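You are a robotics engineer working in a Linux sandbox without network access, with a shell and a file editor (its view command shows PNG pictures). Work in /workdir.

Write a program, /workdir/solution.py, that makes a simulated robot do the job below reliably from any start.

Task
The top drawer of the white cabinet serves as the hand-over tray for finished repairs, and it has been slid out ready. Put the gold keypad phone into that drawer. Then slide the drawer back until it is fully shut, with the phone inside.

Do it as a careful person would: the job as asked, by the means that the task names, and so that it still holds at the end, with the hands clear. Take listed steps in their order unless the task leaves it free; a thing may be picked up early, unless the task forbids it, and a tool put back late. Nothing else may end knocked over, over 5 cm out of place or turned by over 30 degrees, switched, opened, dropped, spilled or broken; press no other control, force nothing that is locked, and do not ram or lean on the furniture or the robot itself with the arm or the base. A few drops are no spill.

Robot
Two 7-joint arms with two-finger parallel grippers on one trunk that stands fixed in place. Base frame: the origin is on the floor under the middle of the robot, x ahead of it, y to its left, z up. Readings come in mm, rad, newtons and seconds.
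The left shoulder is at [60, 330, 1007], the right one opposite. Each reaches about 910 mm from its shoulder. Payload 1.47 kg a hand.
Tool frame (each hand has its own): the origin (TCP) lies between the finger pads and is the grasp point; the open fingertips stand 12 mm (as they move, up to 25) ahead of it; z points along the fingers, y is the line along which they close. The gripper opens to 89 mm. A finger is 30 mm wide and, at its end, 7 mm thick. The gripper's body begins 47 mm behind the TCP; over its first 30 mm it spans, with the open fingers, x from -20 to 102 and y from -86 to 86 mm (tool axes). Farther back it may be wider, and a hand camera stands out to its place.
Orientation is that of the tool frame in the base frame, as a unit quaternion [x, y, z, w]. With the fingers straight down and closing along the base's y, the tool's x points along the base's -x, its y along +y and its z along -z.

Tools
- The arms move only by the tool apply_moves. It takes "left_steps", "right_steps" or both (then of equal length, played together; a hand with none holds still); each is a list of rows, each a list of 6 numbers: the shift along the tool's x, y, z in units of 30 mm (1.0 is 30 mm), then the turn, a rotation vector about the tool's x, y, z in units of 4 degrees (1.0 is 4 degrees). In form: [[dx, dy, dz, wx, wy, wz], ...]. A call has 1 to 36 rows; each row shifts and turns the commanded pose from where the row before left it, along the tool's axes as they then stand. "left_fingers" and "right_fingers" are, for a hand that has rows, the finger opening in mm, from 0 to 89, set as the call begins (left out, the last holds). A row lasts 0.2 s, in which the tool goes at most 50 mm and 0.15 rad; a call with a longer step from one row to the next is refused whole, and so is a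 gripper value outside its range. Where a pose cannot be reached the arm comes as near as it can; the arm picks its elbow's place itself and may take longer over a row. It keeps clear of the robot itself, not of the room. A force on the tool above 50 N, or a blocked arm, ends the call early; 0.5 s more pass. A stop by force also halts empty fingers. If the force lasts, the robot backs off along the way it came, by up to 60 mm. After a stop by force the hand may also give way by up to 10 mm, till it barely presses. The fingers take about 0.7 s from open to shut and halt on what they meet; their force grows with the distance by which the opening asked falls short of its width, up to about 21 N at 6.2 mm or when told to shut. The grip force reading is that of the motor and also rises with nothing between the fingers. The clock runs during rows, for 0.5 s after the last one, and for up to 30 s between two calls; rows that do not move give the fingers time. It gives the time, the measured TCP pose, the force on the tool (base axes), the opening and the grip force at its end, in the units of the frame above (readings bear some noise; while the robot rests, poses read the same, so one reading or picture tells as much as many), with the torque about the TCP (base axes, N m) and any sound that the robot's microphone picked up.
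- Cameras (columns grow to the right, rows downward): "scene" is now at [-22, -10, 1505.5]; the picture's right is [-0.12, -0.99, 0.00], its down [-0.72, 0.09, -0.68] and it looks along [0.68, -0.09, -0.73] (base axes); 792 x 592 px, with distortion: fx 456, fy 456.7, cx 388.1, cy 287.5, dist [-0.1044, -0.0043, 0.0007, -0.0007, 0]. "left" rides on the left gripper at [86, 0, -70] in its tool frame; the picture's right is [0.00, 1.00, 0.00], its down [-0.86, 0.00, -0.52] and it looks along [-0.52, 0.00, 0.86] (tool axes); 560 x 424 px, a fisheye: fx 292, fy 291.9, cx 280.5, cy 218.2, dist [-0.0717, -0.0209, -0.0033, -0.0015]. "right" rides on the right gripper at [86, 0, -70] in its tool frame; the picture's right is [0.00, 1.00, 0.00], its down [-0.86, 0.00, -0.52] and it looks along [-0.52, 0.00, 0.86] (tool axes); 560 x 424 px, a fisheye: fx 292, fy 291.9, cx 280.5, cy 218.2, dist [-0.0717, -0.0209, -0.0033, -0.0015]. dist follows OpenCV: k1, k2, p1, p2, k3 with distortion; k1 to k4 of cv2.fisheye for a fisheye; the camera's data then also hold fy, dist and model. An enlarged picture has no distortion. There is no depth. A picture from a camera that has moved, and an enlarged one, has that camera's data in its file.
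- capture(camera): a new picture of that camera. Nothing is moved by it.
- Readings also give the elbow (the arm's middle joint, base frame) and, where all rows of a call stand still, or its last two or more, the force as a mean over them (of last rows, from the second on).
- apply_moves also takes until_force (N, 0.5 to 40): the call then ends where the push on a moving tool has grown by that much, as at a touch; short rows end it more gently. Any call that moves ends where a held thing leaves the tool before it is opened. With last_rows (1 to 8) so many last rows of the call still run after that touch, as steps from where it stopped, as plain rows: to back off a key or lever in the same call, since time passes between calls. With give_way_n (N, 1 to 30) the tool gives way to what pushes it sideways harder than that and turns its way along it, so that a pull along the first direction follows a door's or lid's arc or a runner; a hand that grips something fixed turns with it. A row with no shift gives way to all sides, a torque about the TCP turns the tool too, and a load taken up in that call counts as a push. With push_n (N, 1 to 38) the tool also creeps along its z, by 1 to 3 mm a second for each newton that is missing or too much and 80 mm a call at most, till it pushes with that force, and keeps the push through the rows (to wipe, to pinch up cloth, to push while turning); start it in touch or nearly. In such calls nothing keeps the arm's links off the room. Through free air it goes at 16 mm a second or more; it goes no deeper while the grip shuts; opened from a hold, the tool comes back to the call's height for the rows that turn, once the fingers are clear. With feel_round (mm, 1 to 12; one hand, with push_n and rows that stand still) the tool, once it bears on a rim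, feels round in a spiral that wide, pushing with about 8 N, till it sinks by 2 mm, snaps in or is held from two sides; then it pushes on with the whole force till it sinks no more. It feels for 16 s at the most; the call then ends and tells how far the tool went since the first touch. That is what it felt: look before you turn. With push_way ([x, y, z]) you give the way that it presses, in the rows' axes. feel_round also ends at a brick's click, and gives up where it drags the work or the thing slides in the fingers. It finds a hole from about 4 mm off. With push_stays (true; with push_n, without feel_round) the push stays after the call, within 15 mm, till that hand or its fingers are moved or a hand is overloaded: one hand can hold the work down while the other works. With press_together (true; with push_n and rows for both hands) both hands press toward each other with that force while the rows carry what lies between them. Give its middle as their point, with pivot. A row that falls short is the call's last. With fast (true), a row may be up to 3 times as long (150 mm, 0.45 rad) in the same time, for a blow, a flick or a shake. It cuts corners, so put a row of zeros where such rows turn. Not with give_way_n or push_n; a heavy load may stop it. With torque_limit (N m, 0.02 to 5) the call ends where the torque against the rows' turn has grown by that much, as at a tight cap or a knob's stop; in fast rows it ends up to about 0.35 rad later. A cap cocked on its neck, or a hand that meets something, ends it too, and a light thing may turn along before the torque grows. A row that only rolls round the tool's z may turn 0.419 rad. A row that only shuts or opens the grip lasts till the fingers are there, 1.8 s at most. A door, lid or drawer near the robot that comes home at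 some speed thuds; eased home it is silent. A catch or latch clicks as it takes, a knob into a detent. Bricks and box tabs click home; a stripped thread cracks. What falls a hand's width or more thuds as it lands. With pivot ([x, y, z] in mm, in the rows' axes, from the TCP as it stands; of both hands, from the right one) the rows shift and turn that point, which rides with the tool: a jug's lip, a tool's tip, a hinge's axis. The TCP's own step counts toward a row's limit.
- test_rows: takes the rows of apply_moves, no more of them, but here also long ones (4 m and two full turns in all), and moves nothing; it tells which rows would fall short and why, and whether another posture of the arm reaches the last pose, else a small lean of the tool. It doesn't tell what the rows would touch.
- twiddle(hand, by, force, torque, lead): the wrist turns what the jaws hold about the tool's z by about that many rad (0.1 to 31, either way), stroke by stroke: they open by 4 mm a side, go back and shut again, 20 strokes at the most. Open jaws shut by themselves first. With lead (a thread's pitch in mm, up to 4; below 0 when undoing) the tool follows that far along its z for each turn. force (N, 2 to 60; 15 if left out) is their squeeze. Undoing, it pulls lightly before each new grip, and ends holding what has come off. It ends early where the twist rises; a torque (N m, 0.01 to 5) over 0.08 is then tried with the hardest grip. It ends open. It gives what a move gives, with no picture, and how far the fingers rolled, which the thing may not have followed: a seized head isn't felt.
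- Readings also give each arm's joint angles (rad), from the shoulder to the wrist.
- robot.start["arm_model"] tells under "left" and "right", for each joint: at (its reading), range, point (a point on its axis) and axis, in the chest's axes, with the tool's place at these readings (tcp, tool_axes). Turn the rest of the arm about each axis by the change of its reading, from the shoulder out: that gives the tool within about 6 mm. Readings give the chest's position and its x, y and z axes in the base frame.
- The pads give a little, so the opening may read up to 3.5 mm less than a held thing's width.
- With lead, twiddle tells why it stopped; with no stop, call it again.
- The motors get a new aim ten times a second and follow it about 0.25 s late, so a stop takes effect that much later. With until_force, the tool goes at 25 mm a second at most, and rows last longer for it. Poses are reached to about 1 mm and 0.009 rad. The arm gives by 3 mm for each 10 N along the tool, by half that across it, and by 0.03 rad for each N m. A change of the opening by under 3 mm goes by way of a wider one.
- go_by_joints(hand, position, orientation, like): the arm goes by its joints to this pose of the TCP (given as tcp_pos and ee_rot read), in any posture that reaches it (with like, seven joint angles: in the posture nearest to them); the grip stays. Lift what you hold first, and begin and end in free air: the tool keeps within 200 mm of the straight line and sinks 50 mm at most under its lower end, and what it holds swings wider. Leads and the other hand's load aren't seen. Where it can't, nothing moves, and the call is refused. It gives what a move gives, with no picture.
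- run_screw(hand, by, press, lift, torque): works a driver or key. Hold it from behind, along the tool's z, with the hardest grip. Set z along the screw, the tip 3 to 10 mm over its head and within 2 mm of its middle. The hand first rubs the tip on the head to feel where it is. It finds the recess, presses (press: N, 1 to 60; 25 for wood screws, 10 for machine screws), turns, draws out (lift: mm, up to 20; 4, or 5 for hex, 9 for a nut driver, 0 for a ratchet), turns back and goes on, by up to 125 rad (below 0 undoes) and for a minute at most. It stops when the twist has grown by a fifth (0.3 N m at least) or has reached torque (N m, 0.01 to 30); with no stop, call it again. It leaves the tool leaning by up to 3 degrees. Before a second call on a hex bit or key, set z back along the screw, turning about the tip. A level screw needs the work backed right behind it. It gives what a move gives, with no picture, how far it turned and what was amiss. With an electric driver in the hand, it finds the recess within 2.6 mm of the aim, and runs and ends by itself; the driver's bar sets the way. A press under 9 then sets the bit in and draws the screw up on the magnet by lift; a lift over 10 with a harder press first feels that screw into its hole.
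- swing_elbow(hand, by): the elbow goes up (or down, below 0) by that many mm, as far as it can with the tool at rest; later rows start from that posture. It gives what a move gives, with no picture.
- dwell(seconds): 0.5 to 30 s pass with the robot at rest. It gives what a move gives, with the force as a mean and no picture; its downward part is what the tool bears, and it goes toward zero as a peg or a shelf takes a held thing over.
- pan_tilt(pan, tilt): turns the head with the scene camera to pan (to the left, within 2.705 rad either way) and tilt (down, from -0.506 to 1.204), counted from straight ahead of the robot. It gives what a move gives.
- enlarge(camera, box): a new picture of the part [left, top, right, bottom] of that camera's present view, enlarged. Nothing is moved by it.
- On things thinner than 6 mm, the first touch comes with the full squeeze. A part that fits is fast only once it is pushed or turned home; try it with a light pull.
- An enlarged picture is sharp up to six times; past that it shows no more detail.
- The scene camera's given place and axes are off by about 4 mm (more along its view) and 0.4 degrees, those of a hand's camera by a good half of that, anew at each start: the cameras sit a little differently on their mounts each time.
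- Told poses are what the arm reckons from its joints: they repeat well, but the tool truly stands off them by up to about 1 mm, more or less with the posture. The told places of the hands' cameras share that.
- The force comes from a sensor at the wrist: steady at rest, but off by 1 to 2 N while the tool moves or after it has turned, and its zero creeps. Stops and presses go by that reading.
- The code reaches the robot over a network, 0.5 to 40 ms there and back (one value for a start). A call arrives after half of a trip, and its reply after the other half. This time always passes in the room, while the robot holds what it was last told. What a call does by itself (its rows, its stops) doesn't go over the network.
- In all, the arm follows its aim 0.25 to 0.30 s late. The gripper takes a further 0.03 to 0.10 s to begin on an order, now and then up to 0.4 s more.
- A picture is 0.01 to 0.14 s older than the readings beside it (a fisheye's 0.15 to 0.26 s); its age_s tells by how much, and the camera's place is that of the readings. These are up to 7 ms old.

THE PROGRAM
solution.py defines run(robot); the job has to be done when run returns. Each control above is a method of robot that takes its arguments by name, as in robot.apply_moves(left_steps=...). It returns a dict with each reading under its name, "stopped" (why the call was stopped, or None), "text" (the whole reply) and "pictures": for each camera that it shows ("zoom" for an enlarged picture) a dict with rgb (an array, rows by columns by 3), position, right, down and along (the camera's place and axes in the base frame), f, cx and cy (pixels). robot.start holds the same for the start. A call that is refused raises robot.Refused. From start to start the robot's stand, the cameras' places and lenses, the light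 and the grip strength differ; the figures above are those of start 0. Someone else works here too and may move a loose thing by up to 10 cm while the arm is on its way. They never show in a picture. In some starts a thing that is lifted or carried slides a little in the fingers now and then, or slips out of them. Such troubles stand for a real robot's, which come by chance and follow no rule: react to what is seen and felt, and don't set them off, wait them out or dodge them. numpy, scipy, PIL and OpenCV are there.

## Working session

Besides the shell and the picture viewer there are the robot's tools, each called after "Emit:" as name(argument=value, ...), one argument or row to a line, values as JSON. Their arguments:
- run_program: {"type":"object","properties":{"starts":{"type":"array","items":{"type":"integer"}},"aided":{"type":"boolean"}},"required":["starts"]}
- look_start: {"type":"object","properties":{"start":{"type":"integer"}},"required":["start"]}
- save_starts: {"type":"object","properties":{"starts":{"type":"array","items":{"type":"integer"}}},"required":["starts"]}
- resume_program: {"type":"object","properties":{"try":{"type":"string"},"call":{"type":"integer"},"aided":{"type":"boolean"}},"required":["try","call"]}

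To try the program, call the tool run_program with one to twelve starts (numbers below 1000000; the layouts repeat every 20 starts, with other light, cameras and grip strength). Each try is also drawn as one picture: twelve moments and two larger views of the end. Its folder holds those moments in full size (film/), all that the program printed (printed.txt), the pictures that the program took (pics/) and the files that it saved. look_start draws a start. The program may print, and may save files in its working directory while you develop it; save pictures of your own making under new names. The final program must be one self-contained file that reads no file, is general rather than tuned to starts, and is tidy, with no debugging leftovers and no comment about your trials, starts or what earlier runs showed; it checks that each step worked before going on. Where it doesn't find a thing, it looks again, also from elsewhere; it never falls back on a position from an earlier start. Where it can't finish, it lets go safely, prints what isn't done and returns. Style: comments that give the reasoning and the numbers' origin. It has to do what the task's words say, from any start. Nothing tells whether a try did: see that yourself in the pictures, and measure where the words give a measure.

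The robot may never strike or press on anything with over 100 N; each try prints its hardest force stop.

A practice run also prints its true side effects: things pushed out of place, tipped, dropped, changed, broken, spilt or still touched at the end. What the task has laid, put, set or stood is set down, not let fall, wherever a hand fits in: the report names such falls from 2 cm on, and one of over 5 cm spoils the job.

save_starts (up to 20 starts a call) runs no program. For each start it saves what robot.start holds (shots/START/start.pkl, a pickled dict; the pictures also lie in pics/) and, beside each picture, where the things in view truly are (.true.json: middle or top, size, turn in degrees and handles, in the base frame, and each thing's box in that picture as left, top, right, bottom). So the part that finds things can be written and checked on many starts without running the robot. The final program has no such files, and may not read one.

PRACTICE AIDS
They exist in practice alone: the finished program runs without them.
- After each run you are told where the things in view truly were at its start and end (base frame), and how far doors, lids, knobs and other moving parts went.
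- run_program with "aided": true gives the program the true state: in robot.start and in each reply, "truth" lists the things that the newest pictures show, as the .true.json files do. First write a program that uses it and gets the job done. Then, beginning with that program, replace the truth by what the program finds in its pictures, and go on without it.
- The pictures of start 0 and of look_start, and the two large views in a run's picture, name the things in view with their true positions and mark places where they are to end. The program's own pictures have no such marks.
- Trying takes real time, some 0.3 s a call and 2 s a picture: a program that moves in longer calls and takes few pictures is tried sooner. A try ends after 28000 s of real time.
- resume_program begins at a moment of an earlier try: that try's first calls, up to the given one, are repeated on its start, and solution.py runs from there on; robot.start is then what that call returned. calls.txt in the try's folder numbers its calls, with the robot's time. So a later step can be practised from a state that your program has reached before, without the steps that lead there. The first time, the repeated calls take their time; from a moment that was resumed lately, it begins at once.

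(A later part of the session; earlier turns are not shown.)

```bash
cd /workdir; python3 -c "
import json,pickle
for s in range(20):
    d=pickle.load(open(f'shots/{s}/start.pkl','rb'))
    t=json.load(open(f'shots/{s}/pics/000_scene.true.json'))['things']
    o=f\"{s} L{[round(v) for v in d['left_tcp_pos']]} R{[round(v) for v in d['right_tcp_pos']]} cam{d['pictures']['scene']['position'].round().tolist()} f{d['pictures']['scene']['f']}\n  \"
    for x in t:
        if 'tare' in x['name'] or 'tub' in x['name'] or 'scale' in x['name']: continue
        if 'inside' in x['name']: o+=f\" IN{x['top']}y{x['yaw']}\"
        elif 'drawer' in x['name']: o+=f\" DR h{x['handles']} now{x['now']}\"
        elif x['name'] in ('gold keypad phone','nylon pry stick','insulating tape','marker pen'): o+=f\" {x['name'].split()[-1]}{x['centre']}y{x.get('yaw')}\"
    print(o.replace('.0','').replace(', ',','))
names={}
for s in range(20):
  for c in ('scene','left','right'):
    for x in json.load(open(f'shots/{s}/pics/000_{c}.true.json'))['things']:
        names.setdefault(x['name'],(s,x))
for n,v in names.items(): print(v)
"
```

```text
0 L[407,218,1088] R[377,-105,1078] cam[-22,-10,1506] f456
   phone[788,10,876]y-90 IN[736,40,728]y-90 DR h[[440,40,761]] now200 stick[576,160,731]y-82 tape[600,-120,738]y-90 pen[650,160,737]y-85
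1 L[371,278,1149] R[445,-128,1055] cam[-29,6,1495] f490.8
   phone[738,60,876]y-90 IN[686,90,728]y-90 DR h[[390,90,761]] now200 tape[550,-70,738]y-90
2 L[403,228,1091] R[433,-163,1055] cam[-24,-14,1503] f453.2
   phone[738,10,876]y-90 IN[686,40,728]y-90 DR h[[390,40,761]] now200 tape[550,-120,738]y-90 stick[526,160,731]y-82 pen[600,160,737]y-85
3 L[398,237,1088] R[379,-99,1078] cam[-24,3,1502] f454.3
   phone[788,10,876]y-90 IN[736,40,728]y-90 DR h[[440,40,761]] now200 tape[600,-120,738]y-90 stick[576,160,731]y-82 pen[650,160,737]y-85
4 L[411,214,1097] R[382,-86,1084] cam[-30,20,1498] f462.8
   phone[738,60,876]y-90 IN[686,90,728]y-90 DR h[[390,90,761]] now200 stick[526,210,731]y-82 tape[550,-70,738]y-90 pen[600,210,737]y-85
5 L[444,229,1067] R[416,-204,1066] cam[-23,9,1503] f495.3
   phone[738,-40,876]y-90 IN[686,-10,728]y-90 DR h[[390,-10,761]] now200 tape[550,-170,738]y-90 stick[526,110,731]y-82 pen[600,110,737]y-85
6 L[339,197,1148] R[356,-163,1150] cam[-20,-5,1508] f483.1
   phone[788,10,876]y-90 IN[736,40,728]y-90 DR h[[440,40,761]] now200
7 L[411,212,1078] R[381,-87,1094] cam[-25,28,1502] f487.7
   phone[738,60,876]y-90 IN[686,90,728]y-90 DR h[[390,90,761]] now200 stick[526,210,731]y-82 pen[600,210,737]y-85 tape[550,-70,738]y-90
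8 L[344,187,1157] R[368,-136,1083] cam[-19,-4,1510] f496.7
   phone[738,10,876]y-90 IN[686,40,728]y-90 DR h[[390,40,761]] now200 tape[550,-120,738]y-90
9 L[423,190,1074] R[372,-121,1146] cam[-33,9,1491] f461.8
   phone[788,10,876]y-90 IN[736,40,728]y-90 DR h[[440,40,761]] now200 stick[576,160,731]y-82 pen[650,160,737]y-85
10 L[325,218,1139] R[438,-150,1068] cam[-43,29,1487] f455.8
   phone[738,60,876]y-90 IN[686,90,728]y-90 DR h[[390,90,761]] now200 tape[550,-70,738]y-90
11 L[333,205,1158] R[372,-120,1091] cam[-29,2,1495] f471.7
   phone[738,10,876]y-90 IN[686,40,728]y-90 DR h[[390,40,761]] now200 tape[550,-120,738]y-90
12 L[413,208,1061] R[387,-57,1081] cam[-30,2,1493] f457
   phone[738,60,876]y-90 IN[686,90,728]y-90 DR h[[390,90,761]] now200 stick[526,210,731]y-82 pen[600,210,737]y-85 tape[550,-70,738]y-90
13 L[436,156,1067] R[361,-152,1128] cam[-16,1,1515] f452.8
   phone[738,-40,876]y-90 IN[686,-10,728]y-90 DR h[[390,-10,761]] now200 stick[526,110,731]y-82 pen[600,110,737]y-85 tape[550,-170,738]y-90
14 L[330,210,1142] R[377,-107,1104] cam[-21,1,1507] f503.9
   phone[738,60,876]y-90 IN[686,90,728]y-90 DR h[[390,90,761]] now200 tape[550,-70,738]y-90
15 L[369,130,1128] R[366,-140,1087] cam[-22,3,1505] f457.5
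   phone[738,-40,876]y-90 IN[686,-10,728]y-90 DR h[[390,-10,761]] now200 tape[550,-170,738]y-90 stick[526,110,731]y-82
16 L[412,211,1053] R[380,-96,1096] cam[-22,0,1504] f458.1
   phone[738,60,876]y-90 IN[686,90,728]y-90 DR h[[390,90,761]] now200 stick[526,210,731]y-82 pen[600,210,737]y-85 tape[550,-70,738]y-90
17 L[333,206,1120] R[376,-111,1119] cam[-31,-1,1493] f456.4
   phone[738,10,876]y-90 IN[686,40,728]y-90 DR h[[390,40,761]] now200 tape[550,-120,738]y-90 stick[526,160,731]y-82
18 L[353,169,1152] R[362,-148,1152] cam[-32,20,1495] f457.7
   phone[738,10,876]y-90 IN[686,40,728]y-90 DR h[[390,40,761]] now200
19 L[395,240,1083] R[371,-126,1084] cam[-25,22,1504] f452.8
   phone[738,10,876]y-90 IN[686,40,728]y-90 DR h[[390,40,761]] now200 stick[526,160,731]y-82 tape[550,-120,738]y-90 pen[600,160,737]y-85
(0, {'name': 'gold keypad phone', 'centre': [788.0, 10.0, 876.0], 'size': [48.0, 12.0, 113.0], 'yaw': -90.0, 'tilt': 90, 'foot_top_z': [870.0, 882.0], 'box': [321, 198, 346, 235]})
(0, {'name': 'top spares cabinet drawer inside', 'top': [736.0, 40.0, 728.0], 'size': [511.0, 456.0], 'yaw': -90.0})
(0, {'name': 'top spares cabinet drawer', 'centre': [672.0, 40.0, 744.0], 'handles': [[440.0, 40.0, 761.0]], 'moves': 'slides', 'axis': [-1.0, 0.0, 0.0], 'now': 200.0, 'shut_open': [0.0, 445.0], 'box': [163, 267, 483, 395]})
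(0, {'name': 'parcel scale tare button', 'centre': [714.0, 175.0, 889.0], 'handles': [[714.0, 175.0, 891.0]], 'moves': 'slides', 'axis': [0.0, 0.0, -1.0], 'now': -0.0, 'shut_open': [0.0, 2.0], 'box': [250, 236, 259, 242]})
(0, {'name': 'nylon pry stick', 'centre': [576.0, 160.0, 731.0], 'size': [150.0, 7.0, 5.0], 'yaw': -82.0, 'tilt': 0, 'foot_top_z': [728.0, 733.0], 'box': [240, 328, 308, 343]})
(0, {'name': 'insulating tape', 'centre': [600.0, -120.0, 738.0], 'size': [62.0, 62.0, 19.0], 'yaw': -90.0, 'tilt': 0, 'foot_top_z': [728.0, 747.0], 'box': [387, 301, 416, 328]})
(0, {'name': 'marker pen', 'centre': [650.0, 160.0, 737.0], 'size': [135.0, 20.0, 18.0], 'yaw': -85.0, 'tilt': 0, 'foot_top_z': [728.0, 746.0], 'box': [242, 300, 304, 318]})
(0, {'name': 'yellow dead cell tub', 'centre': [760.0, -175.0, 900.0], 'size': [120.0, 90.0, 60.0], 'yaw': -90.0, 'tilt': 0, 'foot_top_z': [870.0, 930.0]})
(0, {'name': 'parcel scale', 'centre': [800.0, 230.0, 879.0], 'size': [170.0, 220.0, 18.0], 'yaw': -90.0, 'tilt': 0, 'foot_top_z': [870.0, 888.0], 'box': [194, 185, 274, 253]})
(1, {'name': 'phone end key', 'centre': [729.0, 45.0, 882.0], 'handles': [[729.0, 45.0, 883.0]], 'moves': 'slides', 'axis': [0.0, 0.0, -1.0], 'now': -0.0, 'shut_open': [0.0, 1.0], 'box': [396, 144, 403, 149]})
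(1, {'name': 'phone ok key', 'centre': [729.0, 60.0, 882.0], 'handles': [[729.0, 60.0, 883.0]], 'moves': 'slides', 'axis': [0.0, 0.0, -1.0], 'now': -0.0, 'shut_open': [0.0, 1.0], 'box': [388, 143, 396, 149]})
(1, {'name': 'phone call key', 'centre': [729.0, 74.0, 882.0], 'handles': [[729.0, 74.0, 883.0]], 'moves': 'slides', 'axis': [0.0, 0.0, -1.0], 'now': -0.0, 'shut_open': [0.0, 1.0], 'box': [381, 143, 388, 149]})
(1, {'name': 'blue screen cloth', 'centre': [443.0, -442.0, 761.0], 'corners': [[532.0, -526.0, 761.0], [526.0, -350.0, 761.0], [348.0, -355.0, 761.0], [355.0, -532.0, 761.0]], 'top_z': 762.0, 'own_corners': [[348.0, -355.0, 761.0], [355.0, -532.0, 761.0], [532.0, -526.0, 761.0], [526.0, -350.0, 761.0]], 'lies_open': 1.0, 'box': [601, 278, 720, 370]})
(5, {'name': 'phone hash key', 'centre': [689.0, -55.0, 882.0], 'handles': [[689.0, -55.0, 883.0]], 'moves': 'slides', 'axis': [0.0, 0.0, -1.0], 'now': -0.0, 'shut_open': [0.0, 1.0], 'box': [459, 227, 467, 231]})
(14, {'name': 'phone eight key', 'centre': [698.0, 60.0, 882.0], 'handles': [[698.0, 60.0, 883.0]], 'moves': 'slides', 'axis': [0.0, 0.0, -1.0], 'now': -0.0, 'shut_open': [0.0, 1.0], 'box': [358, 240, 365, 244]})
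(14, {'name': 'phone six key', 'centre': [707.0, 45.0, 882.0], 'handles': [[707.0, 45.0, 883.0]], 'moves': 'slides', 'axis': [0.0, 0.0, -1.0], 'now': -0.0, 'shut_open': [0.0, 1.0], 'box': [365, 237, 373, 241]})
(14, {'name': 'phone seven key', 'centre': [698.0, 74.0, 882.0], 'handles': [[698.0, 74.0, 883.0]], 'moves': 'slides', 'axis': [0.0, 0.0, -1.0], 'now': -0.0, 'shut_open': [0.0, 1.0], 'box': [350, 240, 358, 244]})
```

```bash
cd /workdir; cat > my/cam.py <<'E'
import numpy as np, cv2, pickle, json
def K(p): return np.array([[p['f'],0,p['cx']],[0,p.get('fy',p['f']),p['cy']],[0,0,1.]])
def Rm(p): return np.array([p['right'],p['down'],p['along']],float)
def project(p,P):
    P=np.asarray(P,float); sh=P.shape[:-1]
    c=(P.reshape(-1,3)-np.asarray(p['position']))@Rm(p).T
    d=p.get('dist'); m=p.get('model')
    if m=='fisheye':
        r=np.hypot(c[:,0],c[:,1])+1e-9; th=np.arctan2(r,c[:,2])
        td=th*(1+d[0]*th**2+d[1]*th**4+d[2]*th**6+d[3]*th**8)
        x,y=c[:,0]/r*td,c[:,1]/r*td
    else:
        x,y=c[:,0]/c[:,2],c[:,1]/c[:,2]
        if d is not None:
            r2=x*x+y*y; k=1+d[0]*r2+d[1]*r2**2+d[4]*r2**3
            x,y=x*k+2*d[2]*x*y+d[3]*(r2+2*x*x),y*k+d[2]*(r2+2*y*y)+2*d[3]*x*y
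    return np.stack([x*p['f']+p['cx'],y*p.get('fy',p['f'])+p['cy']],-1).reshape(sh+(2,))
def rays(p,uv):
    uv=np.asarray(uv,float).reshape(-1,1,2)
    if p.get('model')=='fisheye': n=cv2.fisheye.undistortPoints(uv,K(p),np.array(p['dist'],float))
    else: n=cv2.undistortPoints(uv,K(p),np.array(p['dist'],float) if p.get('dist') is not None else None)
    n=np.c_[n.reshape(-1,2),np.ones(len(uv))]@Rm(p)
    return n/np.linalg.norm(n,axis=1)[:,None]
def onz(p,uv,z):
    r=rays(p,uv); o=np.asarray(p['position']); return o+r*((z-o[2])/r[:,2])[:,None]
def tri(obs):
    A=np.zeros((3,3));b=np.zeros(3)
    for p,uv in obs:
        r=rays(p,uv)[0];M=np.eye(3)-np.outer(r,r);A+=M;b+=M@np.asarray(p['position'])
    X=np.linalg.solve(A,b)
    return X,[np.round(project(p,X)-uv,1).tolist() for p,uv in obs]
def start(s): return pickle.load(open(f'/workdir/shots/{s}/start.pkl','rb'))
def truth(s): return {x['name']:x for x in json.load(open(f'/workdir/shots/{s}/pics/000_scene.true.json'))['things']}
def load(path):
    p=json.load(open(path.replace('.png','.json')))
    for k in ('position','right','down','along'): p[k]=np.array(p[k])
    p['rgb']=cv2.imread(path)[:,:,::-1].copy(); return p
def save(name,rgb): cv2.imwrite('/workdir/my/'+name,np.ascontiguousarray(rgb[:,:,::-1]) if rgb.ndim==3 else rgb)
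E
cd my; python3 -c "
from cam import *
d=start(1)
a=cv2.resize(d['pictures']['scene']['rgb'][100:380,170:570],None,fx=3,fy=3,interpolation=cv2.INTER_CUBIC)
save('a.png',a)
b=np.hstack([d['pictures']['left']['rgb'],d['pictures']['right']['rgb']])
save('b.png',cv2.resize(b,None,fx=1.5,fy=1.5,interpolation=cv2.INTER_CUBIC))
"
```

```text
(no output)
```

View /workdir/my/a.png

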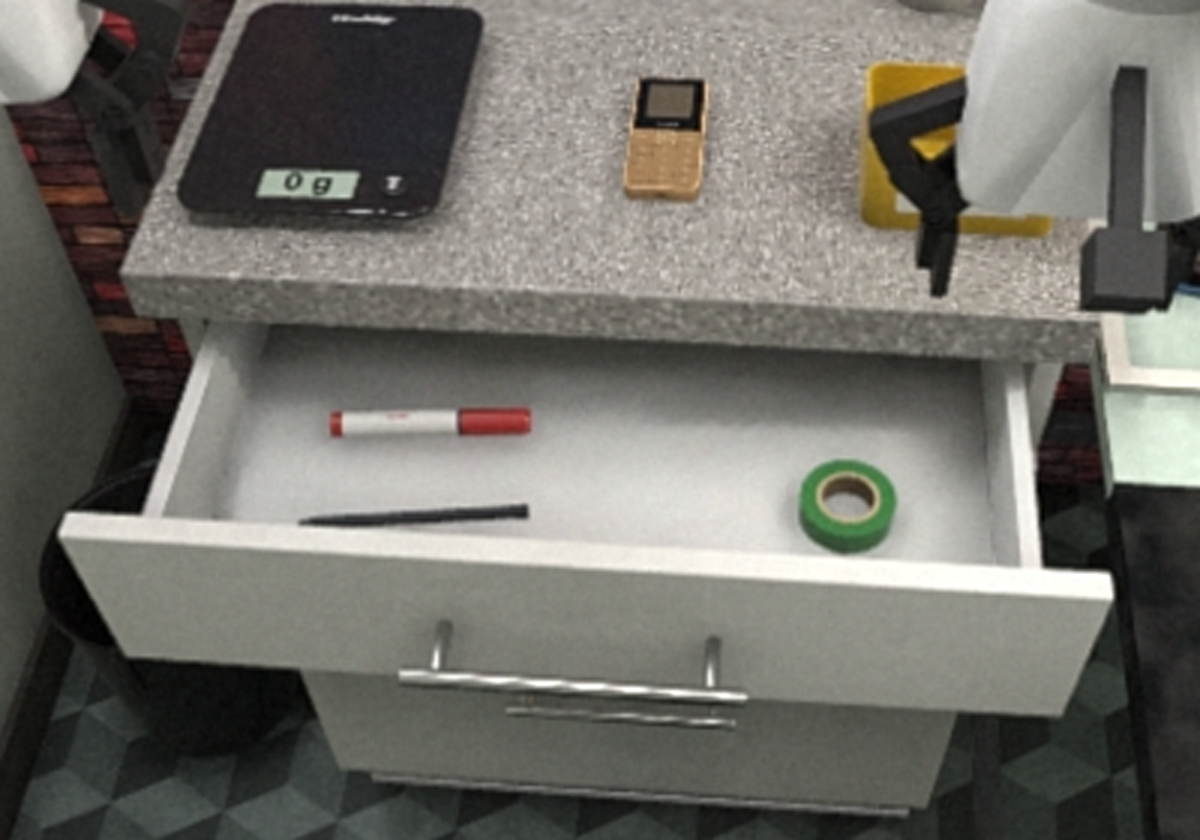

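View /workdir/my/b.png

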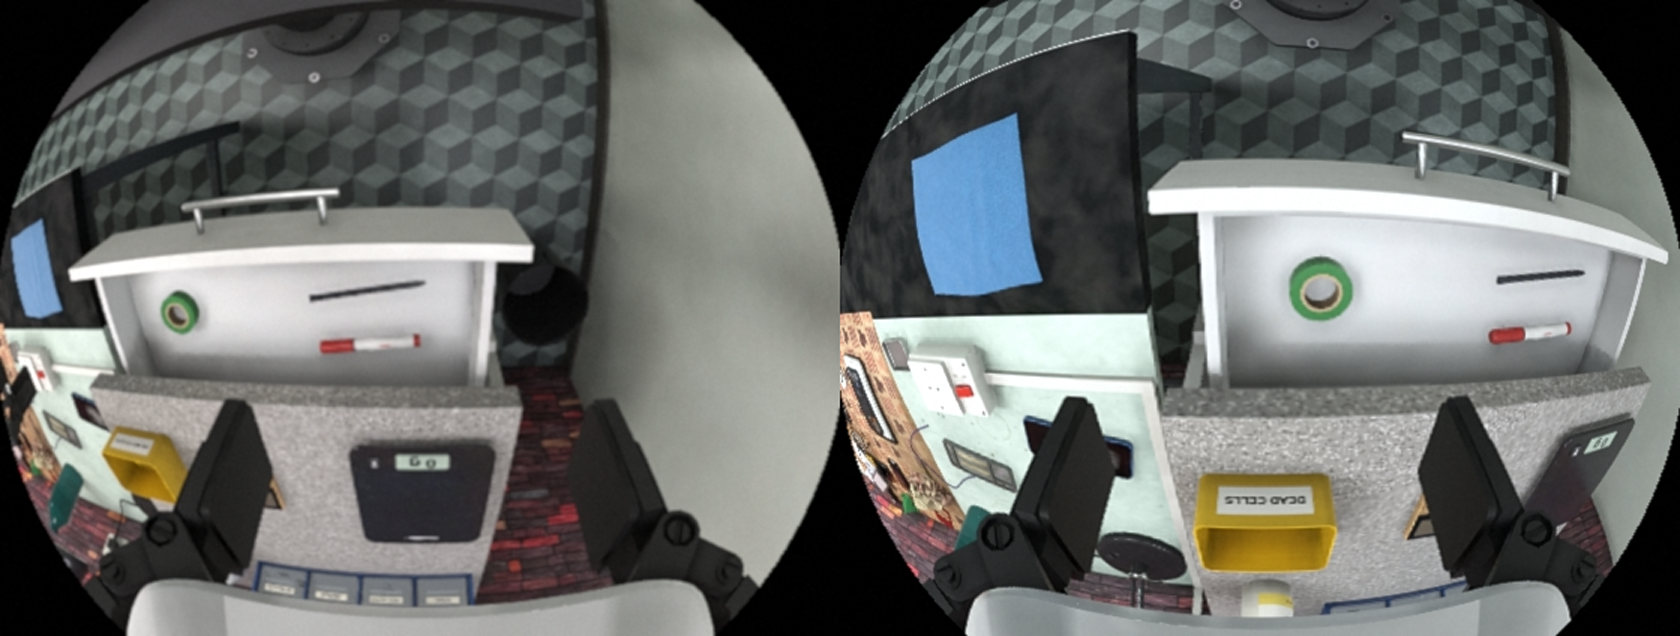

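```bash
cd /workdir/my; python3 -c "
from cam import *
d=start(1);P=d['pictures']
S=lambda u,v:(P['scene'],((u+.5)/3-.5+170,(v+.5)/3-.5+100))
L=lambda u,v:(P['left'],((u+.5)/1.5-.5,(v+.5)/1.5-.5))
R=lambda u,v:(P['right'],((u+.5)/1.5-.5-560,(v+.5)/1.5-.5))
np.set_printoptions(precision=1,suppress=True)
for n,o in dict(
 front_in_left=[S(66,513),L(533,260)],front_out_left=[S(58,532),L(532,245)],
 front_in_right=[S(1110,574),L(75,280),R(1149,213)],front_out_right=[S(1114,599),L(69,271),R(1147,190)],
 bot_right=[S(1061,715),R(1184,160),L(125,228)],bot_left=[S(126,657),L(506,210)],
 top_left=[S(121,272),L(522,407),R(1650,381)],top_left_low=[S(137,316),L(518,390),R(1645,368)],
 top_right=[S(1100,322),R(1164,416),L(92,388)],
 h_left=[S(399,676),L(339,192),R(1569,173)],h_right=[S(747,697),L(182,208),R(1403,135)],
 ).items(): print(n,*tri(o))
"
```

```text
front_in_left [442.6 382.3 837.2] [[-2.6, 1.5], [-2.6, 2.1]]
front_out_left [423.6 377.7 845.7] [[-2.4, 1.3], [-2.4, 1.9]]
front_in_right [ 451.  -211.2  820.1] [[-1.9, 4.3], [-1.4, 1.2], [0.2, 4.4]]
front_out_right [ 430.7 -209.4  828.7] [[-1.8, 3.1], [-1.2, 0.3], [-0.2, 4.3]]
bot_right [ 434.5 -208.8  676.3] [[-4.7, 7.1], [-0.5, 3.4], [-3.1, 3.6]]
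bot_left [427.6 379.4 708.1] [[-1.4, 0.8], [-1.3, 1.0]]
top_left [596.6 384.  874.1] [[-2.1, 2.8], [-1.9, 2.0], [-0.2, 1.1]]
top_left_low [587.9 380.3 851.8] [[-3.5, 0.2], [-3.0, 0.7], [-0.5, -0.0]]
top_right [ 609.8 -212.   861.5] [[-1.8, 3.0], [-1.7, 1.7], [-0.2, 1.4]]
h_left [389.7 188.3 771.3] [[-2.4, 1.4], [-2.1, 0.9], [-0.3, 0.9]]
h_right [389.7 -10.8 771.4] [[-2.4, 2.1], [-1.8, 0.7], [-0.7, 2.0]]
```

```bash
cd /workdir/my; python3 -c "
from cam import *
np.set_printoptions(precision=1,suppress=True)
d=start(0);P=d['pictures']
print('wall foot s0',onz(P['scene'],[(130,545),(160,400)],0))
d=start(13);P=d['pictures']
print('wall foot s13',onz(P['scene'],[(138,570),(195,460)],0))
for s in range(20):
    d=start(s);print(s,d['left_elbow'],d['left_joint angles'],d['right_elbow'],d['right_joint angles'])
"
cat > /workdir/solution.py <<'E'
import numpy as np, time
from scipy.spatial.transform import Rotation as Rot

def hand_R(yaw, tilt):
    y, t = np.radians(yaw), np.radians(tilt)
    z = np.array([np.sin(t)*np.cos(y), np.sin(t)*np.sin(y), -np.cos(t)])
    x = np.array([np.cos(t)*np.cos(y), np.cos(t)*np.sin(y), np.sin(t)])
    return np.column_stack([x, np.cross(z, x), z])

class B:
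    def __init__(s, robot): s.r = robot; s.last = robot.start
    def pose(s, h): return np.array(s.last[h+'_tcp_pos']), Rot.from_quat(s.last[h+'_ee_rot']).as_matrix()
    def rows(s, h, way, mm=35, rad=0.12):
        p, R = s.pose(h); rows = []
        for q, Q in way:
            w = Rot.from_matrix(R.T@Q).as_rotvec(); d = np.array(q)-p
            n = int(max(1, np.ceil(np.linalg.norm(d)/mm), np.ceil(np.linalg.norm(w)/rad)))
            for i in range(n):
                rows.append([*(R.T@d/n/30), *(np.degrees(w)/n/4)])
                R = R@Rot.from_rotvec(w/n).as_matrix()
            p = np.array(q, float)
        return np.array(rows).tolist()
    def go(s, h, way, fingers=None, mm=35, **kw):
        rows = s.rows(h, way, mm)
        for i in range(0, len(rows), 36):
            a = {h+'_steps': rows[i:i+36]}
            if fingers is not None: a[h+'_fingers'] = fingers
            s.last = s.r.apply_moves(**a, **kw)
        l = s.last
        print(h, np.round(way[-1][0]), '->', l[h+'_tcp_pos'], l['stopped'], l['t'], l[h+'_joint angles'], l[h+'_elbow'], list(l['pictures']))
    def cap(s, c):
        r = s.r.capture(camera=c)
        print('cap', c, [(x['centre'], x['yaw']) for x in r.get('truth', []) if x['name'] == 'gold keypad phone'])
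        return r

def run(robot):
    b = B(robot)
    p, R = b.pose('right')
    b.go('right', [([330, -330, 1100], R)])
    print(b.last['text']); print(b.last.keys())
    p, R = b.pose('left')
    for mid in (90, -90):
        t = robot.test_rows(left_steps=b.rows('left', [(p, hand_R(mid, 0)), (p, hand_R(0, 0))]))
        print(mid, {k: v for k, v in t.items() if k != 'pictures'})
    b.go('left', [(p, hand_R(-90, 0)), (p, hand_R(0, 0))])
    b.cap('scene')
    for q, t in (([420, 40, 1050], 15), ([500, 40, 1050], 15), ([580, 40, 1050], 15), ([650, 40, 1030], 20), ([720, 20, 980], 30), ([760, 10, 940], 30)):
        b.go('left', [(q, hand_R(0, t))]); b.cap('left')
    for x, t in ((788, 10), (788, 20), (788, 30), (830, 30), (830, 40), (860, 50), (880, 60)):
        r = robot.test_rows(left_steps=b.rows('left', [([x, 10, 895], hand_R(0, t))]))
        print(x, t, r['text'])
    b.go('left', [([450, 100, 1100], hand_R(0, 0))], fingers=46)
    b.cap('scene')
    b.go('right', [([400, -200, 1150], hand_R(90, 60))])
    b.cap('right')
    b.go('left', [([450, 100, 1100], hand_R(-90, 0))])
    b.cap('scene'); b.cap('right')
E
```

```text
wall foot s0 [[387.7 750.3   0. ]
 [908.7 742.4   0. ]]
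wall foot s13 [[397.7 791.6   0. ]
 [794.3 718.    0. ]]
0 [83.9, 484.9, 1259.9] [1.478, -0.663, -0.817, 2.046, -0.466, 1.585, -2.368] [39.0, -365.9, 1302.2] [0.824, -0.311, -0.175, 2.035, -0.054, 1.412, -2.475]
1 [73.1, 524.1, 1233.1] [1.461, -0.84, -0.696, 1.946, -0.52, 1.862, -2.351] [74.9, -341.0, 1303.9] [0.873, -0.162, -0.358, 1.953, -0.058, 1.339, -2.608]
2 [81.0, 493.8, 1253.8] [1.47, -0.702, -0.803, 2.054, -0.485, 1.611, -2.363] [91.0, -418.1, 1290.0] [1.463, -0.405, -0.866, 2.028, -0.309, 1.393, -2.445]
3 [44.9, 466.8, 1270.8] [1.218, -0.607, -0.677, 2.093, -0.365, 1.546, -2.499] [48.2, -367.8, 1301.9] [0.932, -0.298, -0.258, 2.016, -0.075, 1.415, -2.443]
4 [71.1, 461.9, 1273.8] [1.377, -0.574, -0.766, 2.012, -0.386, 1.566, -2.44] [49.0, -350.1, 1304.1] [0.785, -0.25, -0.119, 1.963, -0.03, 1.428, -2.466]
5 [61.0, 416.0, 1292.1] [1.162, -0.401, -0.742, 2.032, -0.271, 1.419, -2.637] [75.9, -460.0, 1274.1] [1.396, -0.562, -0.805, 2.087, -0.396, 1.471, -2.426]
6 [1.0, 427.0, 1281.9] [0.888, -0.559, -0.288, 2.004, -0.152, 1.676, -2.515] [39.0, -423.0, 1288.9] [1.119, -0.48, -0.422, 1.918, -0.19, 1.663, -2.419]
7 [84.8, 478.0, 1263.9] [1.48, -0.635, -0.833, 2.059, -0.456, 1.546, -2.375] [48.9, -352.0, 1304.2] [0.813, -0.255, -0.141, 1.939, -0.037, 1.456, -2.461]
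8 [28.1, 440.9, 1280.9] [1.105, -0.553, -0.414, 1.943, -0.216, 1.71, -2.424] [37.8, -404.1, 1293.9] [1.037, -0.421, -0.374, 2.086, -0.152, 1.452, -2.429]
9 [49.9, 397.0, 1297.0] [1.016, -0.363, -0.532, 2.04, -0.183, 1.421, -2.601] [49.0, -380.1, 1299.9] [1.009, -0.33, -0.326, 1.84, -0.105, 1.618, -2.447]
10 [11.0, 474.0, 1262.8] [1.103, -0.695, -0.421, 2.07, -0.265, 1.716, -2.409] [91.0, -397.0, 1294.9] [1.44, -0.332, -0.845, 1.962, -0.25, 1.41, -2.477]
11 [28.0, 464.1, 1270.8] [1.171, -0.634, -0.447, 1.972, -0.265, 1.752, -2.389] [41.0, -385.9, 1299.0] [0.974, -0.361, -0.309, 2.028, -0.106, 1.461, -2.445]
12 [50.0, 432.0, 1285.9] [1.161, -0.478, -0.656, 2.119, -0.288, 1.417, -2.538] [57.9, -328.1, 1305.1] [0.628, -0.178, 0.059, 1.906, 0.01, 1.414, -2.456]
13 [53.2, 346.1, 1303.8] [0.627, -0.223, -0.169, 1.986, -0.038, 1.377, -2.674] [31.0, -406.1, 1293.0] [0.99, -0.44, -0.335, 1.974, -0.141, 1.588, -2.461]
14 [15.9, 464.8, 1268.0] [1.103, -0.656, -0.419, 2.046, -0.253, 1.707, -2.412] [49.0, -374.8, 1300.9] [0.99, -0.316, -0.309, 1.953, -0.094, 1.491, -2.436]
15 [47.9, 398.9, 1296.0] [1.103, -0.391, -0.407, 1.927, -0.15, 1.576, -2.417] [35.9, -408.1, 1293.0] [1.031, -0.435, -0.37, 2.086, -0.154, 1.466, -2.433]
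16 [54.8, 443.0, 1281.9] [1.218, -0.51, -0.703, 2.143, -0.326, 1.41, -2.506] [50.1, -364.0, 1303.0] [0.923, -0.284, -0.244, 1.953, -0.068, 1.466, -2.447]
17 [15.0, 469.0, 1267.0] [1.107, -0.667, -0.435, 2.114, -0.258, 1.646, -2.402] [48.0, -374.9, 1300.9] [0.979, -0.318, -0.3, 1.909, -0.093, 1.538, -2.445]
18 [35.1, 426.9, 1287.0] [1.107, -0.497, -0.414, 1.923, -0.194, 1.677, -2.424] [36.0, -398.0, 1296.0] [1.0, -0.407, -0.335, 1.878, -0.131, 1.649, -2.461]
19 [58.9, 491.0, 1256.9] [1.342, -0.693, -0.744, 2.11, -0.449, 1.578, -2.421] [38.2, -391.9, 1297.1] [0.976, -0.384, -0.316, 2.066, -0.119, 1.443, -2.447]
```

Emit:
run_program(
  starts=[0],
  aided=true,
)

```text
start 0: the program ran to its end; ended at 27 s after 31 calls; force stops 0; side effects: none; picture: runs/002_start0/film.png
truly, at the start (base frame, mm): gold keypad phone middle [788.0, 10.0, 876.0], turned -90.0 degrees; top spares cabinet drawer inside top [736.0, 40.0, 728.0], turned -90.0 degrees; top spares cabinet drawer middle [672.0, 40.0, 744.0], slid to 200.0 (shut 0.0, open 445.0); parcel scale tare button middle [714.0, 175.0, 889.0], slid to -0.0 (shut 0.0, open 2.0); nylon pry stick middle [576.0, 160.0, 731.0], turned -82.0 degrees; insulating tape middle [600.0, -120.0, 738.0], turned -90.0 degrees; marker pen middle [650.0, 160.0, 737.0], turned -85.0 degrees; yellow dead cell tub middle [760.0, -175.0, 900.0], turned -90.0 degrees; parcel scale middle [800.0, 230.0, 879.0], turned -90.0 degrees
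truly, at the end (base frame, mm): gold keypad phone middle [788.0, 10.0, 876.0], turned -90.0 degrees; top spares cabinet drawer inside top [736.0, 40.0, 728.0], turned -90.0 degrees; top spares cabinet drawer middle [672.0, 40.0, 744.0], slid to 200.0 (shut 0.0, open 445.0); parcel scale tare button middle [714.0, 175.0, 889.0], slid to -0.0 (shut 0.0, open 2.0); phone star key middle [739.0, 24.0, 882.0], slid to -0.0 (shut 0.0, open 1.0); phone zero key middle [739.0, 10.0, 882.0], slid to -0.0 (shut 0.0, open 1.0); phone hash key middle [739.0, -5.0, 882.0], slid to -0.0 (shut 0.0, open 1.0); phone seven key middle [748.0, 24.0, 882.0], slid to -0.0 (shut 0.0, open 1.0); phone eight key middle [748.0, 10.0, 882.0], slid to -0.0 (shut 0.0, open 1.0); phone nine key middle [748.0, -5.0, 882.0], slid to -0.0 (shut 0.0, open 1.0); phone four key middle [757.0, 24.0, 882.0], slid to -0.0 (shut 0.0, open 1.0); phone five key middle [757.0, 10.0, 882.0], slid to -0.0 (shut 0.0, open 1.0); phone six key middle [757.0, -5.0, 882.0], slid to -0.0 (shut 0.0, open 1.0); phone one key middle [767.0, 24.0, 882.0], slid to -0.0 (shut 0.0, open 1.0); nylon pry stick middle [576.0, 160.0, 731.0], turned -82.0 degrees; phone two key middle [767.0, 10.0, 882.0], slid to -0.0 (shut 0.0, open 1.0)
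truly, parts that move: top spares cabinet drawer slides from 0 (shut) to 445 (open) mm: 200 at the start, 200 to 200 on the way, 200 at the end; parcel scale tare button slides from 0 (shut) to 2 (open) mm: -0 at the start, -0 to -0 on the way, -0 at the end; phone star key slides from 0 (shut) to 1 (open) mm: -0 at the start, -0 to -0 on the way, -0 at the end; phone zero key slides from 0 (shut) to 1 (open) mm: -0 at the start, -0 to -0 on the way, -0 at the end; phone hash key slides from 0 (shut) to 1 (open) mm: -0 at the start, -0 to -0 on the way, -0 at the end; phone seven key slides from 0 (shut) to 1 (open) mm: -0 at the start, -0 to -0 on the way, -0 at the end; phone eight key slides from 0 (shut) to 1 (open) mm: -0 at the start, -0 to -0 on the way, -0 at the end; phone nine key slides from 0 (shut) to 1 (open) mm: -0 at the start, -0 to -0 on the way, -0 at the end
.0, 879.0], 'size': [170.0, 220.0, 18.0], 'yaw': -90.0, 'tilt': 0, 'foot_top_z': [870.0, 888.0]}]}
left [ 407.  218. 1088.] -> [407.5, 218.6, 1087.4] None 8.9 [0.775, -0.412, -0.367, 2.068, -0.141, 1.464, 0.449] [21.0, 394.0, 1295.1] []
cap scene [([788.0, 10.0, 876.0], -90.0)]
left [ 420   40 1050] -> [420.5, 39.3, 1049.2] None 10.6 [0.841, -0.206, -0.073, 2.084, -0.227, 1.087, 0.86] [57.0, 339.0, 1304.9] []
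cap left [([788.0, 10.0, 876.0], -90.0)]
left [ 500   40 1050] -> [500.3, 40.5, 1050.7] None 11.8 [0.78, -0.007, -0.14, 1.874, -0.173, 1.068, 0.703] [101.3, 299.8, 1300.1] []
cap left [([788.0, 10.0, 876.0], -90.0)]
left [ 580   40 1050] -> [580.2, 40.5, 1050.6] None 12.9 [0.71, 0.223, -0.173, 1.6, -0.117, 1.1, 0.59] [153.0, 262.1, 1281.1] []
cap left [([788.0, 10.0, 876.0], -90.0)]
left [ 650   40 1030] -> [649.6, 39.3, 1029.8] None 14.0 [0.707, 0.396, -0.253, 1.463, -0.073, 0.981, 0.52] [189.9, 236.0, 1257.9] []
cap left [([788.0, 10.0, 876.0], -90.0)]
left [720  20 980] -> [720.1, 19.3, 979.0] None 15.3 [0.696, 0.602, -0.279, 1.377, -0.129, 0.723, 0.579] [229.0, 207.9, 1220.1] []
cap left [([788.0, 10.0, 876.0], -90.0)]
left [760  10 940] -> [760.0, 10.1, 940.2] None 16.4 [0.635, 0.798, -0.251, 1.166, -0.093, 0.73, 0.553] [265.1, 195.1, 1174.9] []
cap left [([788.0, 10.0, 876.0], -90.0)]
788 10 left hand would fall short: row 2, 3 (row 2: the arm is stretched; short by 6.0 mm and 0.035 rad; no clear posture reaches the last pose from here; it does with the tool turned by [0.0, -0.524, 0.0] rad about the base axes)
788 20 every row is in reach
788 30 every row is in reach
830 30 left hand would fall short: row 3 (row 3: the arm is stretched; short by 10.0 mm and 0.0 rad; no clear posture reaches the last pose from here; it does with the tool turned by [0.0, -0.524, 0.0] rad about the base axes)
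830 40 every row is in reach
860 50 every row is in reach
880 60 every row is in reach
left [ 450  100 1100] -> [449.2, 101.5, 1099.8] None 19.3 [0.71, -0.094, -0.168, 1.766, -0.019, 1.463, 0.543] [84.1, 321.0, 1304.1] []
cap scene [([788.0, 10.0, 876.0], -90.0)]
right [ 400 -200 1150] -> [399.4, -200.0, 1151.0] None 23.8 [0.464, -0.532, -0.538, 2.253, 0.791, 1.431, -1.728] [-25.9, -402.9, 1282.1] []
cap right [([788.0, 10.0, 876.0], -90.0)]
left [ 450  100 1100] -> [450.0, 100.3, 1099.2] None 27.2 [0.737, -0.087, -0.195, 1.759, -0.012, 1.464, -1.028] [86.0, 320.0, 1302.7] []
cap scene [([788.0, 10.0, 876.0], -90.0)]
cap right [([788.0, 10.0, 876.0], -90.0)]
```

```bash
cd /workdir; ls runs/002_start0 runs/002_start0/pics; cut -c1-400 runs/002_start0/printed.txt | head -28; cut -c1-150 runs/002_start0/calls.txt | head -8; cd my; python3 -c "
from cam import *
import glob
f=sorted(glob.glob('../runs/002_start0/pics/*left.png'))
print(f)
im=[load(x)['rgb'] for x in f[-6:]]
save('a.png',np.vstack([np.hstack(im[:3]),np.hstack(im[3:])]))
f=sorted(glob.glob('../runs/002_start0/pics/*right.png'))[-2:]
g=sorted(glob.glob('../runs/002_start0/pics/*scene.png'))[-2:]
save('b.png',np.vstack([np.hstack([load(x)['rgb'] for x in f]),np.hstack([load(x)['rgb'][:424,50:610] for x in g])]))
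"
```

```text
runs/002_start0:
calls.txt
film
film.png
pics
printed.txt
solution.py

runs/002_start0/pics:
000_left.json
000_left.png
000_right.json
000_right.png
000_scene.json
000_scene.png
006_scene.json
006_scene.png
008_left.json
008_left.png
010_left.json
010_left.png
012_left.json
012_left.png
015_left.json
015_left.png
017_left.json
017_left.png
019_left.json
019_left.png
029_scene.json
029_scene.png
031_right.json
031_right.png
034_scene.json
034_scene.png
035_right.json
035_right.png
right [ 330 -330 1100] -> [330.2, -329.8, 1099.8] None 2.7 [0.648, -0.782, -0.389, 2.244, -0.272, 1.637, -2.796] [-65.0, -450.1, 1249.2] []
t: 2.7
left_tcp_pos: [407.4, 218.4, 1087.5]
left_ee_rot: [0.0, 1.0, 0.0, 0.001]
left_wrist_force: [0.3, 0.0, 0.2]
left_wrist_torque: [0.0, 0.05, 0.0]
left_finger_gap: 88.7
left_gripper_force: 0.1
left_joint angles: [1.478, -0.661, -0.817, 2.046, -0.466, 1.585, -2.37]
left_elbow: [83.9, 484.9, 1259.9]
right_tcp_pos: [330.2, -329.8, 1099.8]
right_ee_rot: [0.0, 1.0, 0.0, 0.0]
right_wrist_force: [0.0, -0.1, -0.1]
right_wrist_torque: [0.01, 0.01, 0.0]
right_finger_gap: 88.7
right_gripper_force: 0.1
right_joint angles: [0.648, -0.782, -0.389, 2.244, -0.272, 1.637, -2.796]
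right_elbow: [-65.0, -450.1, 1249.2]
right joints allow a turn about the tool's z of: [6.283, -1.571]
chest position: [-0.1, -0.0, 1007.1]
chest axes: [[1.0, 0.0, 0.0], [0.0, 1.0, 0.0], [0.0, 0.0, 1.0]]
head pan, tilt: [-0.124, 0.817]
dict_keys(['stopped', 'text', 't', 'left_tcp_pos', 'left_ee_rot', 'left_wrist_force', 'left_wrist_torque', 'left_finger_gap', 'left_gripper_force', 'left_joint angles', 'left_elbow', 'right_tcp_pos', 'right_ee_rot', 'right_wrist_force', 'right_wrist_torque', 'right_finger_gap', 'right_gripper_force', 'right_joint angles', 'right_elbow', "right joints allow a turn about the tool's z of", 'chest pos
90 {'stopped': None, 'text': "left hand would fall short: row 15, 16, 17, 18, 19, 20, 21, 22, 23, 24, 25, 26, 27, 28 (row 15: the arm would meet the robot's body; short by 0.0 mm and 0.105 rad; another posture of the arm reaches the last pose)", 'left hand would fall short': "row 15, 16, 17, 18, 19, 20, 21, 22, 23, 24, 25, 26, 27, 28 (row 15: the arm would meet the robot's body; short by 0.0 mm an
-90 {'stopped': None, 'text': 'every row is in reach', 'every row is in reach': '', 'truth': [{'name': 'gold keypad phone', 'centre': [788.0, 10.0, 876.0], 'size': [48.0, 12.0, 113.0], 'yaw': -90.0, 'tilt': 90, 'foot_top_z': [870.0, 882.0]}, {'name': 'top spares cabinet drawer inside', 'top': [736.0, 40.0, 728.0], 'size': [511.0, 456.0], 'yaw': -90.0}, {'name': 'top spares cabinet drawer', 'centre
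left [ 407.  218. 1088.] -> [407.5, 218.6, 1087.4] None 8.9 [0.775, -0.412, -0.367, 2.068, -0.141, 1.464, 0.449] [21.0, 394.0, 1295.1] []
cap scene [([788.0, 10.0, 876.0], -90.0)]
left [ 420   40 1050] -> [420.5, 39.3, 1049.2] None 10.6 [0.841, -0.206, -0.073, 2.084, -0.227, 1.087, 0.86] [57.0, 339.0, 1304.9] []
1 2.7 s apply_moves
2 2.7 s test_rows
3 2.7 s test_rows
4 8.9 s apply_moves
5 8.9 s capture
6 10.6 s apply_moves
7 10.6 s capture
8 11.8 s apply_moves
['../runs/002_start0/pics/000_left.png', '../runs/002_start0/pics/008_left.png', '../runs/002_start0/pics/010_left.png', '../runs/002_start0/pics/012_left.png', '../runs/002_start0/pics/015_left.png', '../runs/002_start0/pics/017_left.png', '../runs/002_start0/pics/019_left.png']
```

View /workdir/my/a.png

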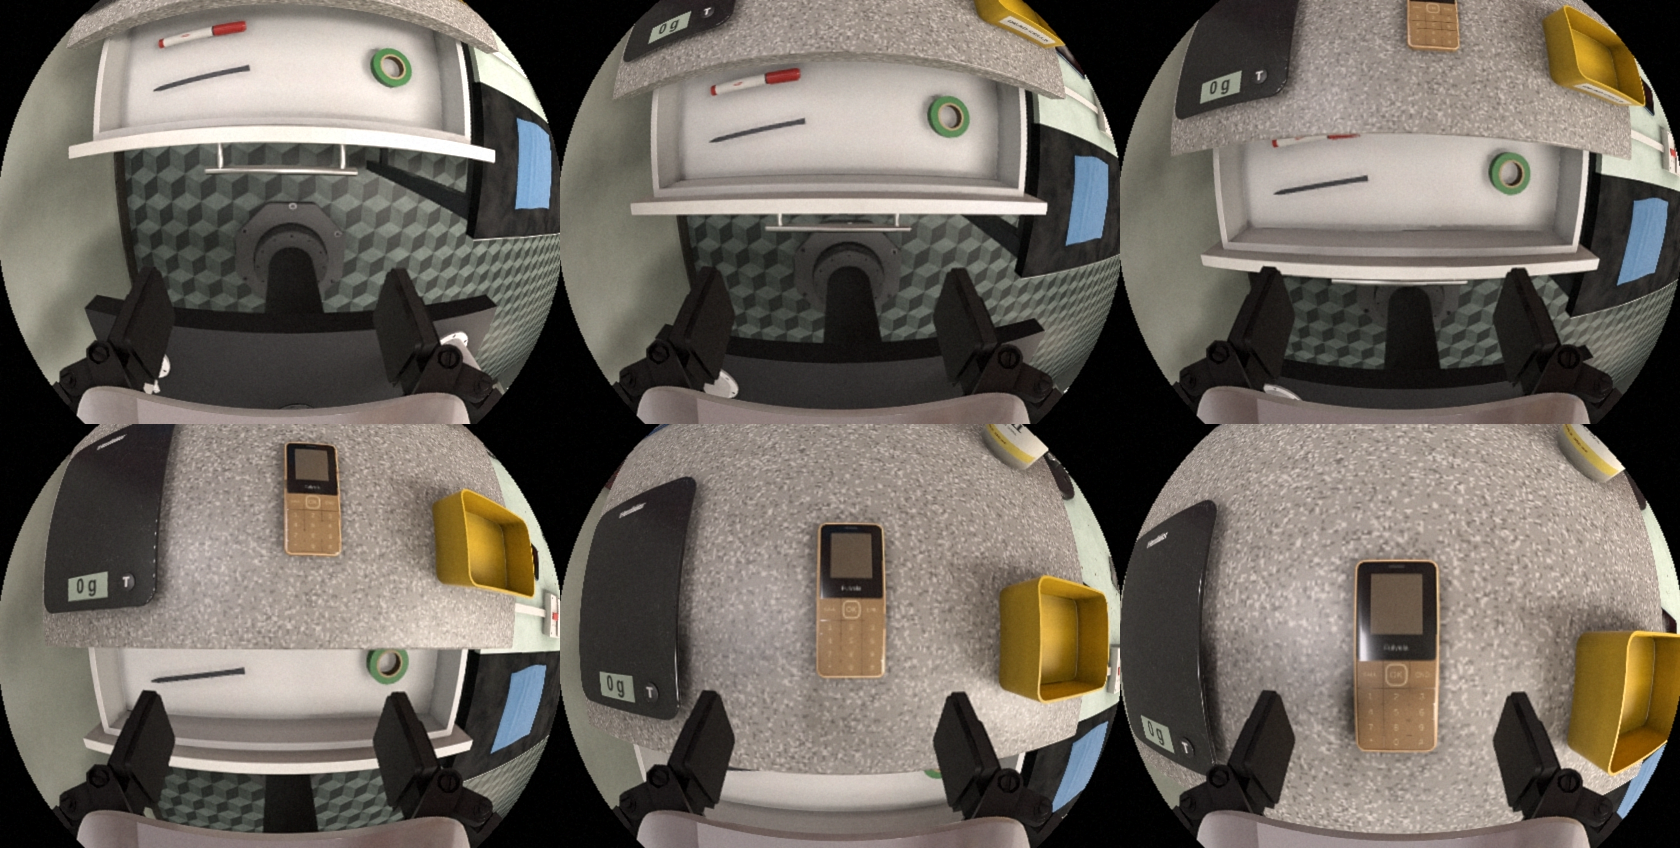

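View /workdir/my/b.png

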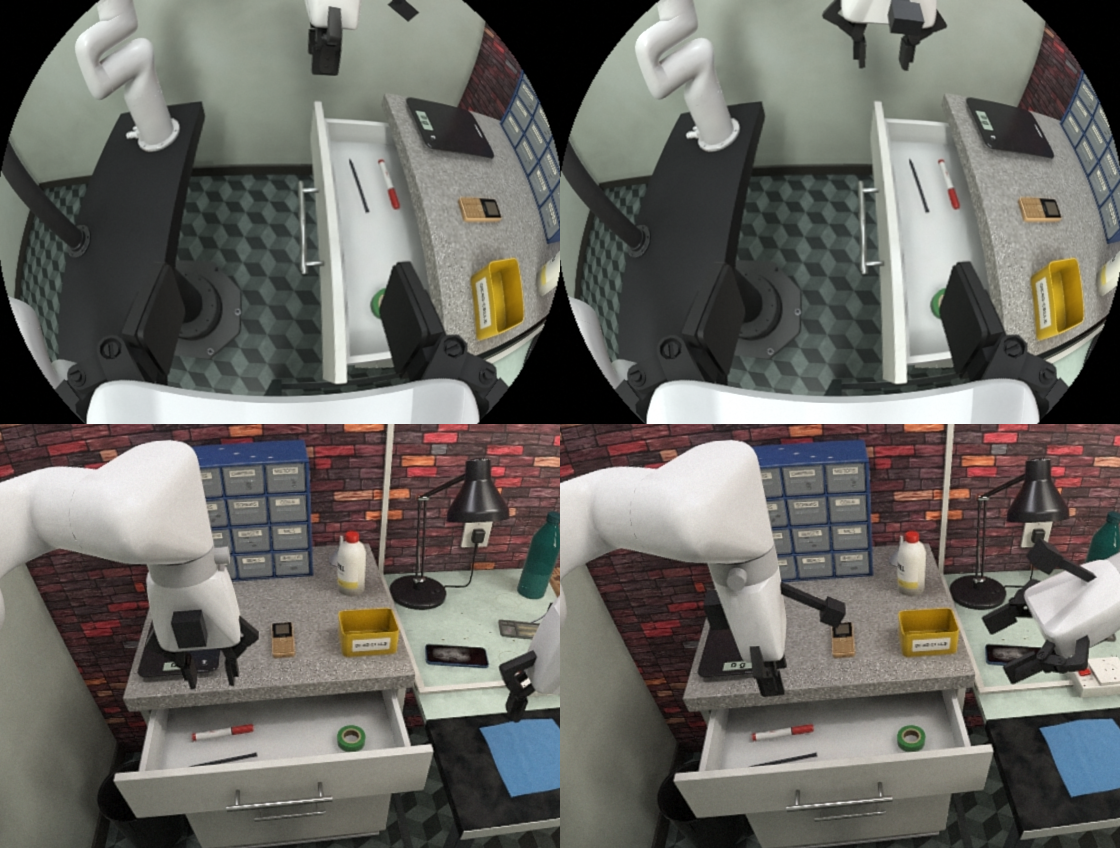

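```bash
cd /workdir; python3 - <<'E'
s=open('solution.py').read()
s=s[:s.index('def run(robot)')]
open('my/explore_base.py','w').write(s)
s+='''
def run(robot):
    b = B(robot)
    p, R = b.pose('right')
    b.go('right', [([330, -330, 1100], R), ([380, -250, 1100], hand_R(90, 60)), ([380, -200, 1050], hand_R(90, 105))])
    P = [380, 200, 1050]
    b.go('left', [(P, hand_R(-90, 0))], fingers=46)
    for yaw, g in ((-90, 46), (-90, 58), (-90, 0), (-45, 46), (0, 46)):
        b.go('left', [(P, hand_R(yaw, 0))]*4, fingers=g)
        robot.enlarge(camera='right', box=[140, 10, 420, 222])
'''
open('solution.py','w').write(s)
E
```

```text
(no output)
```

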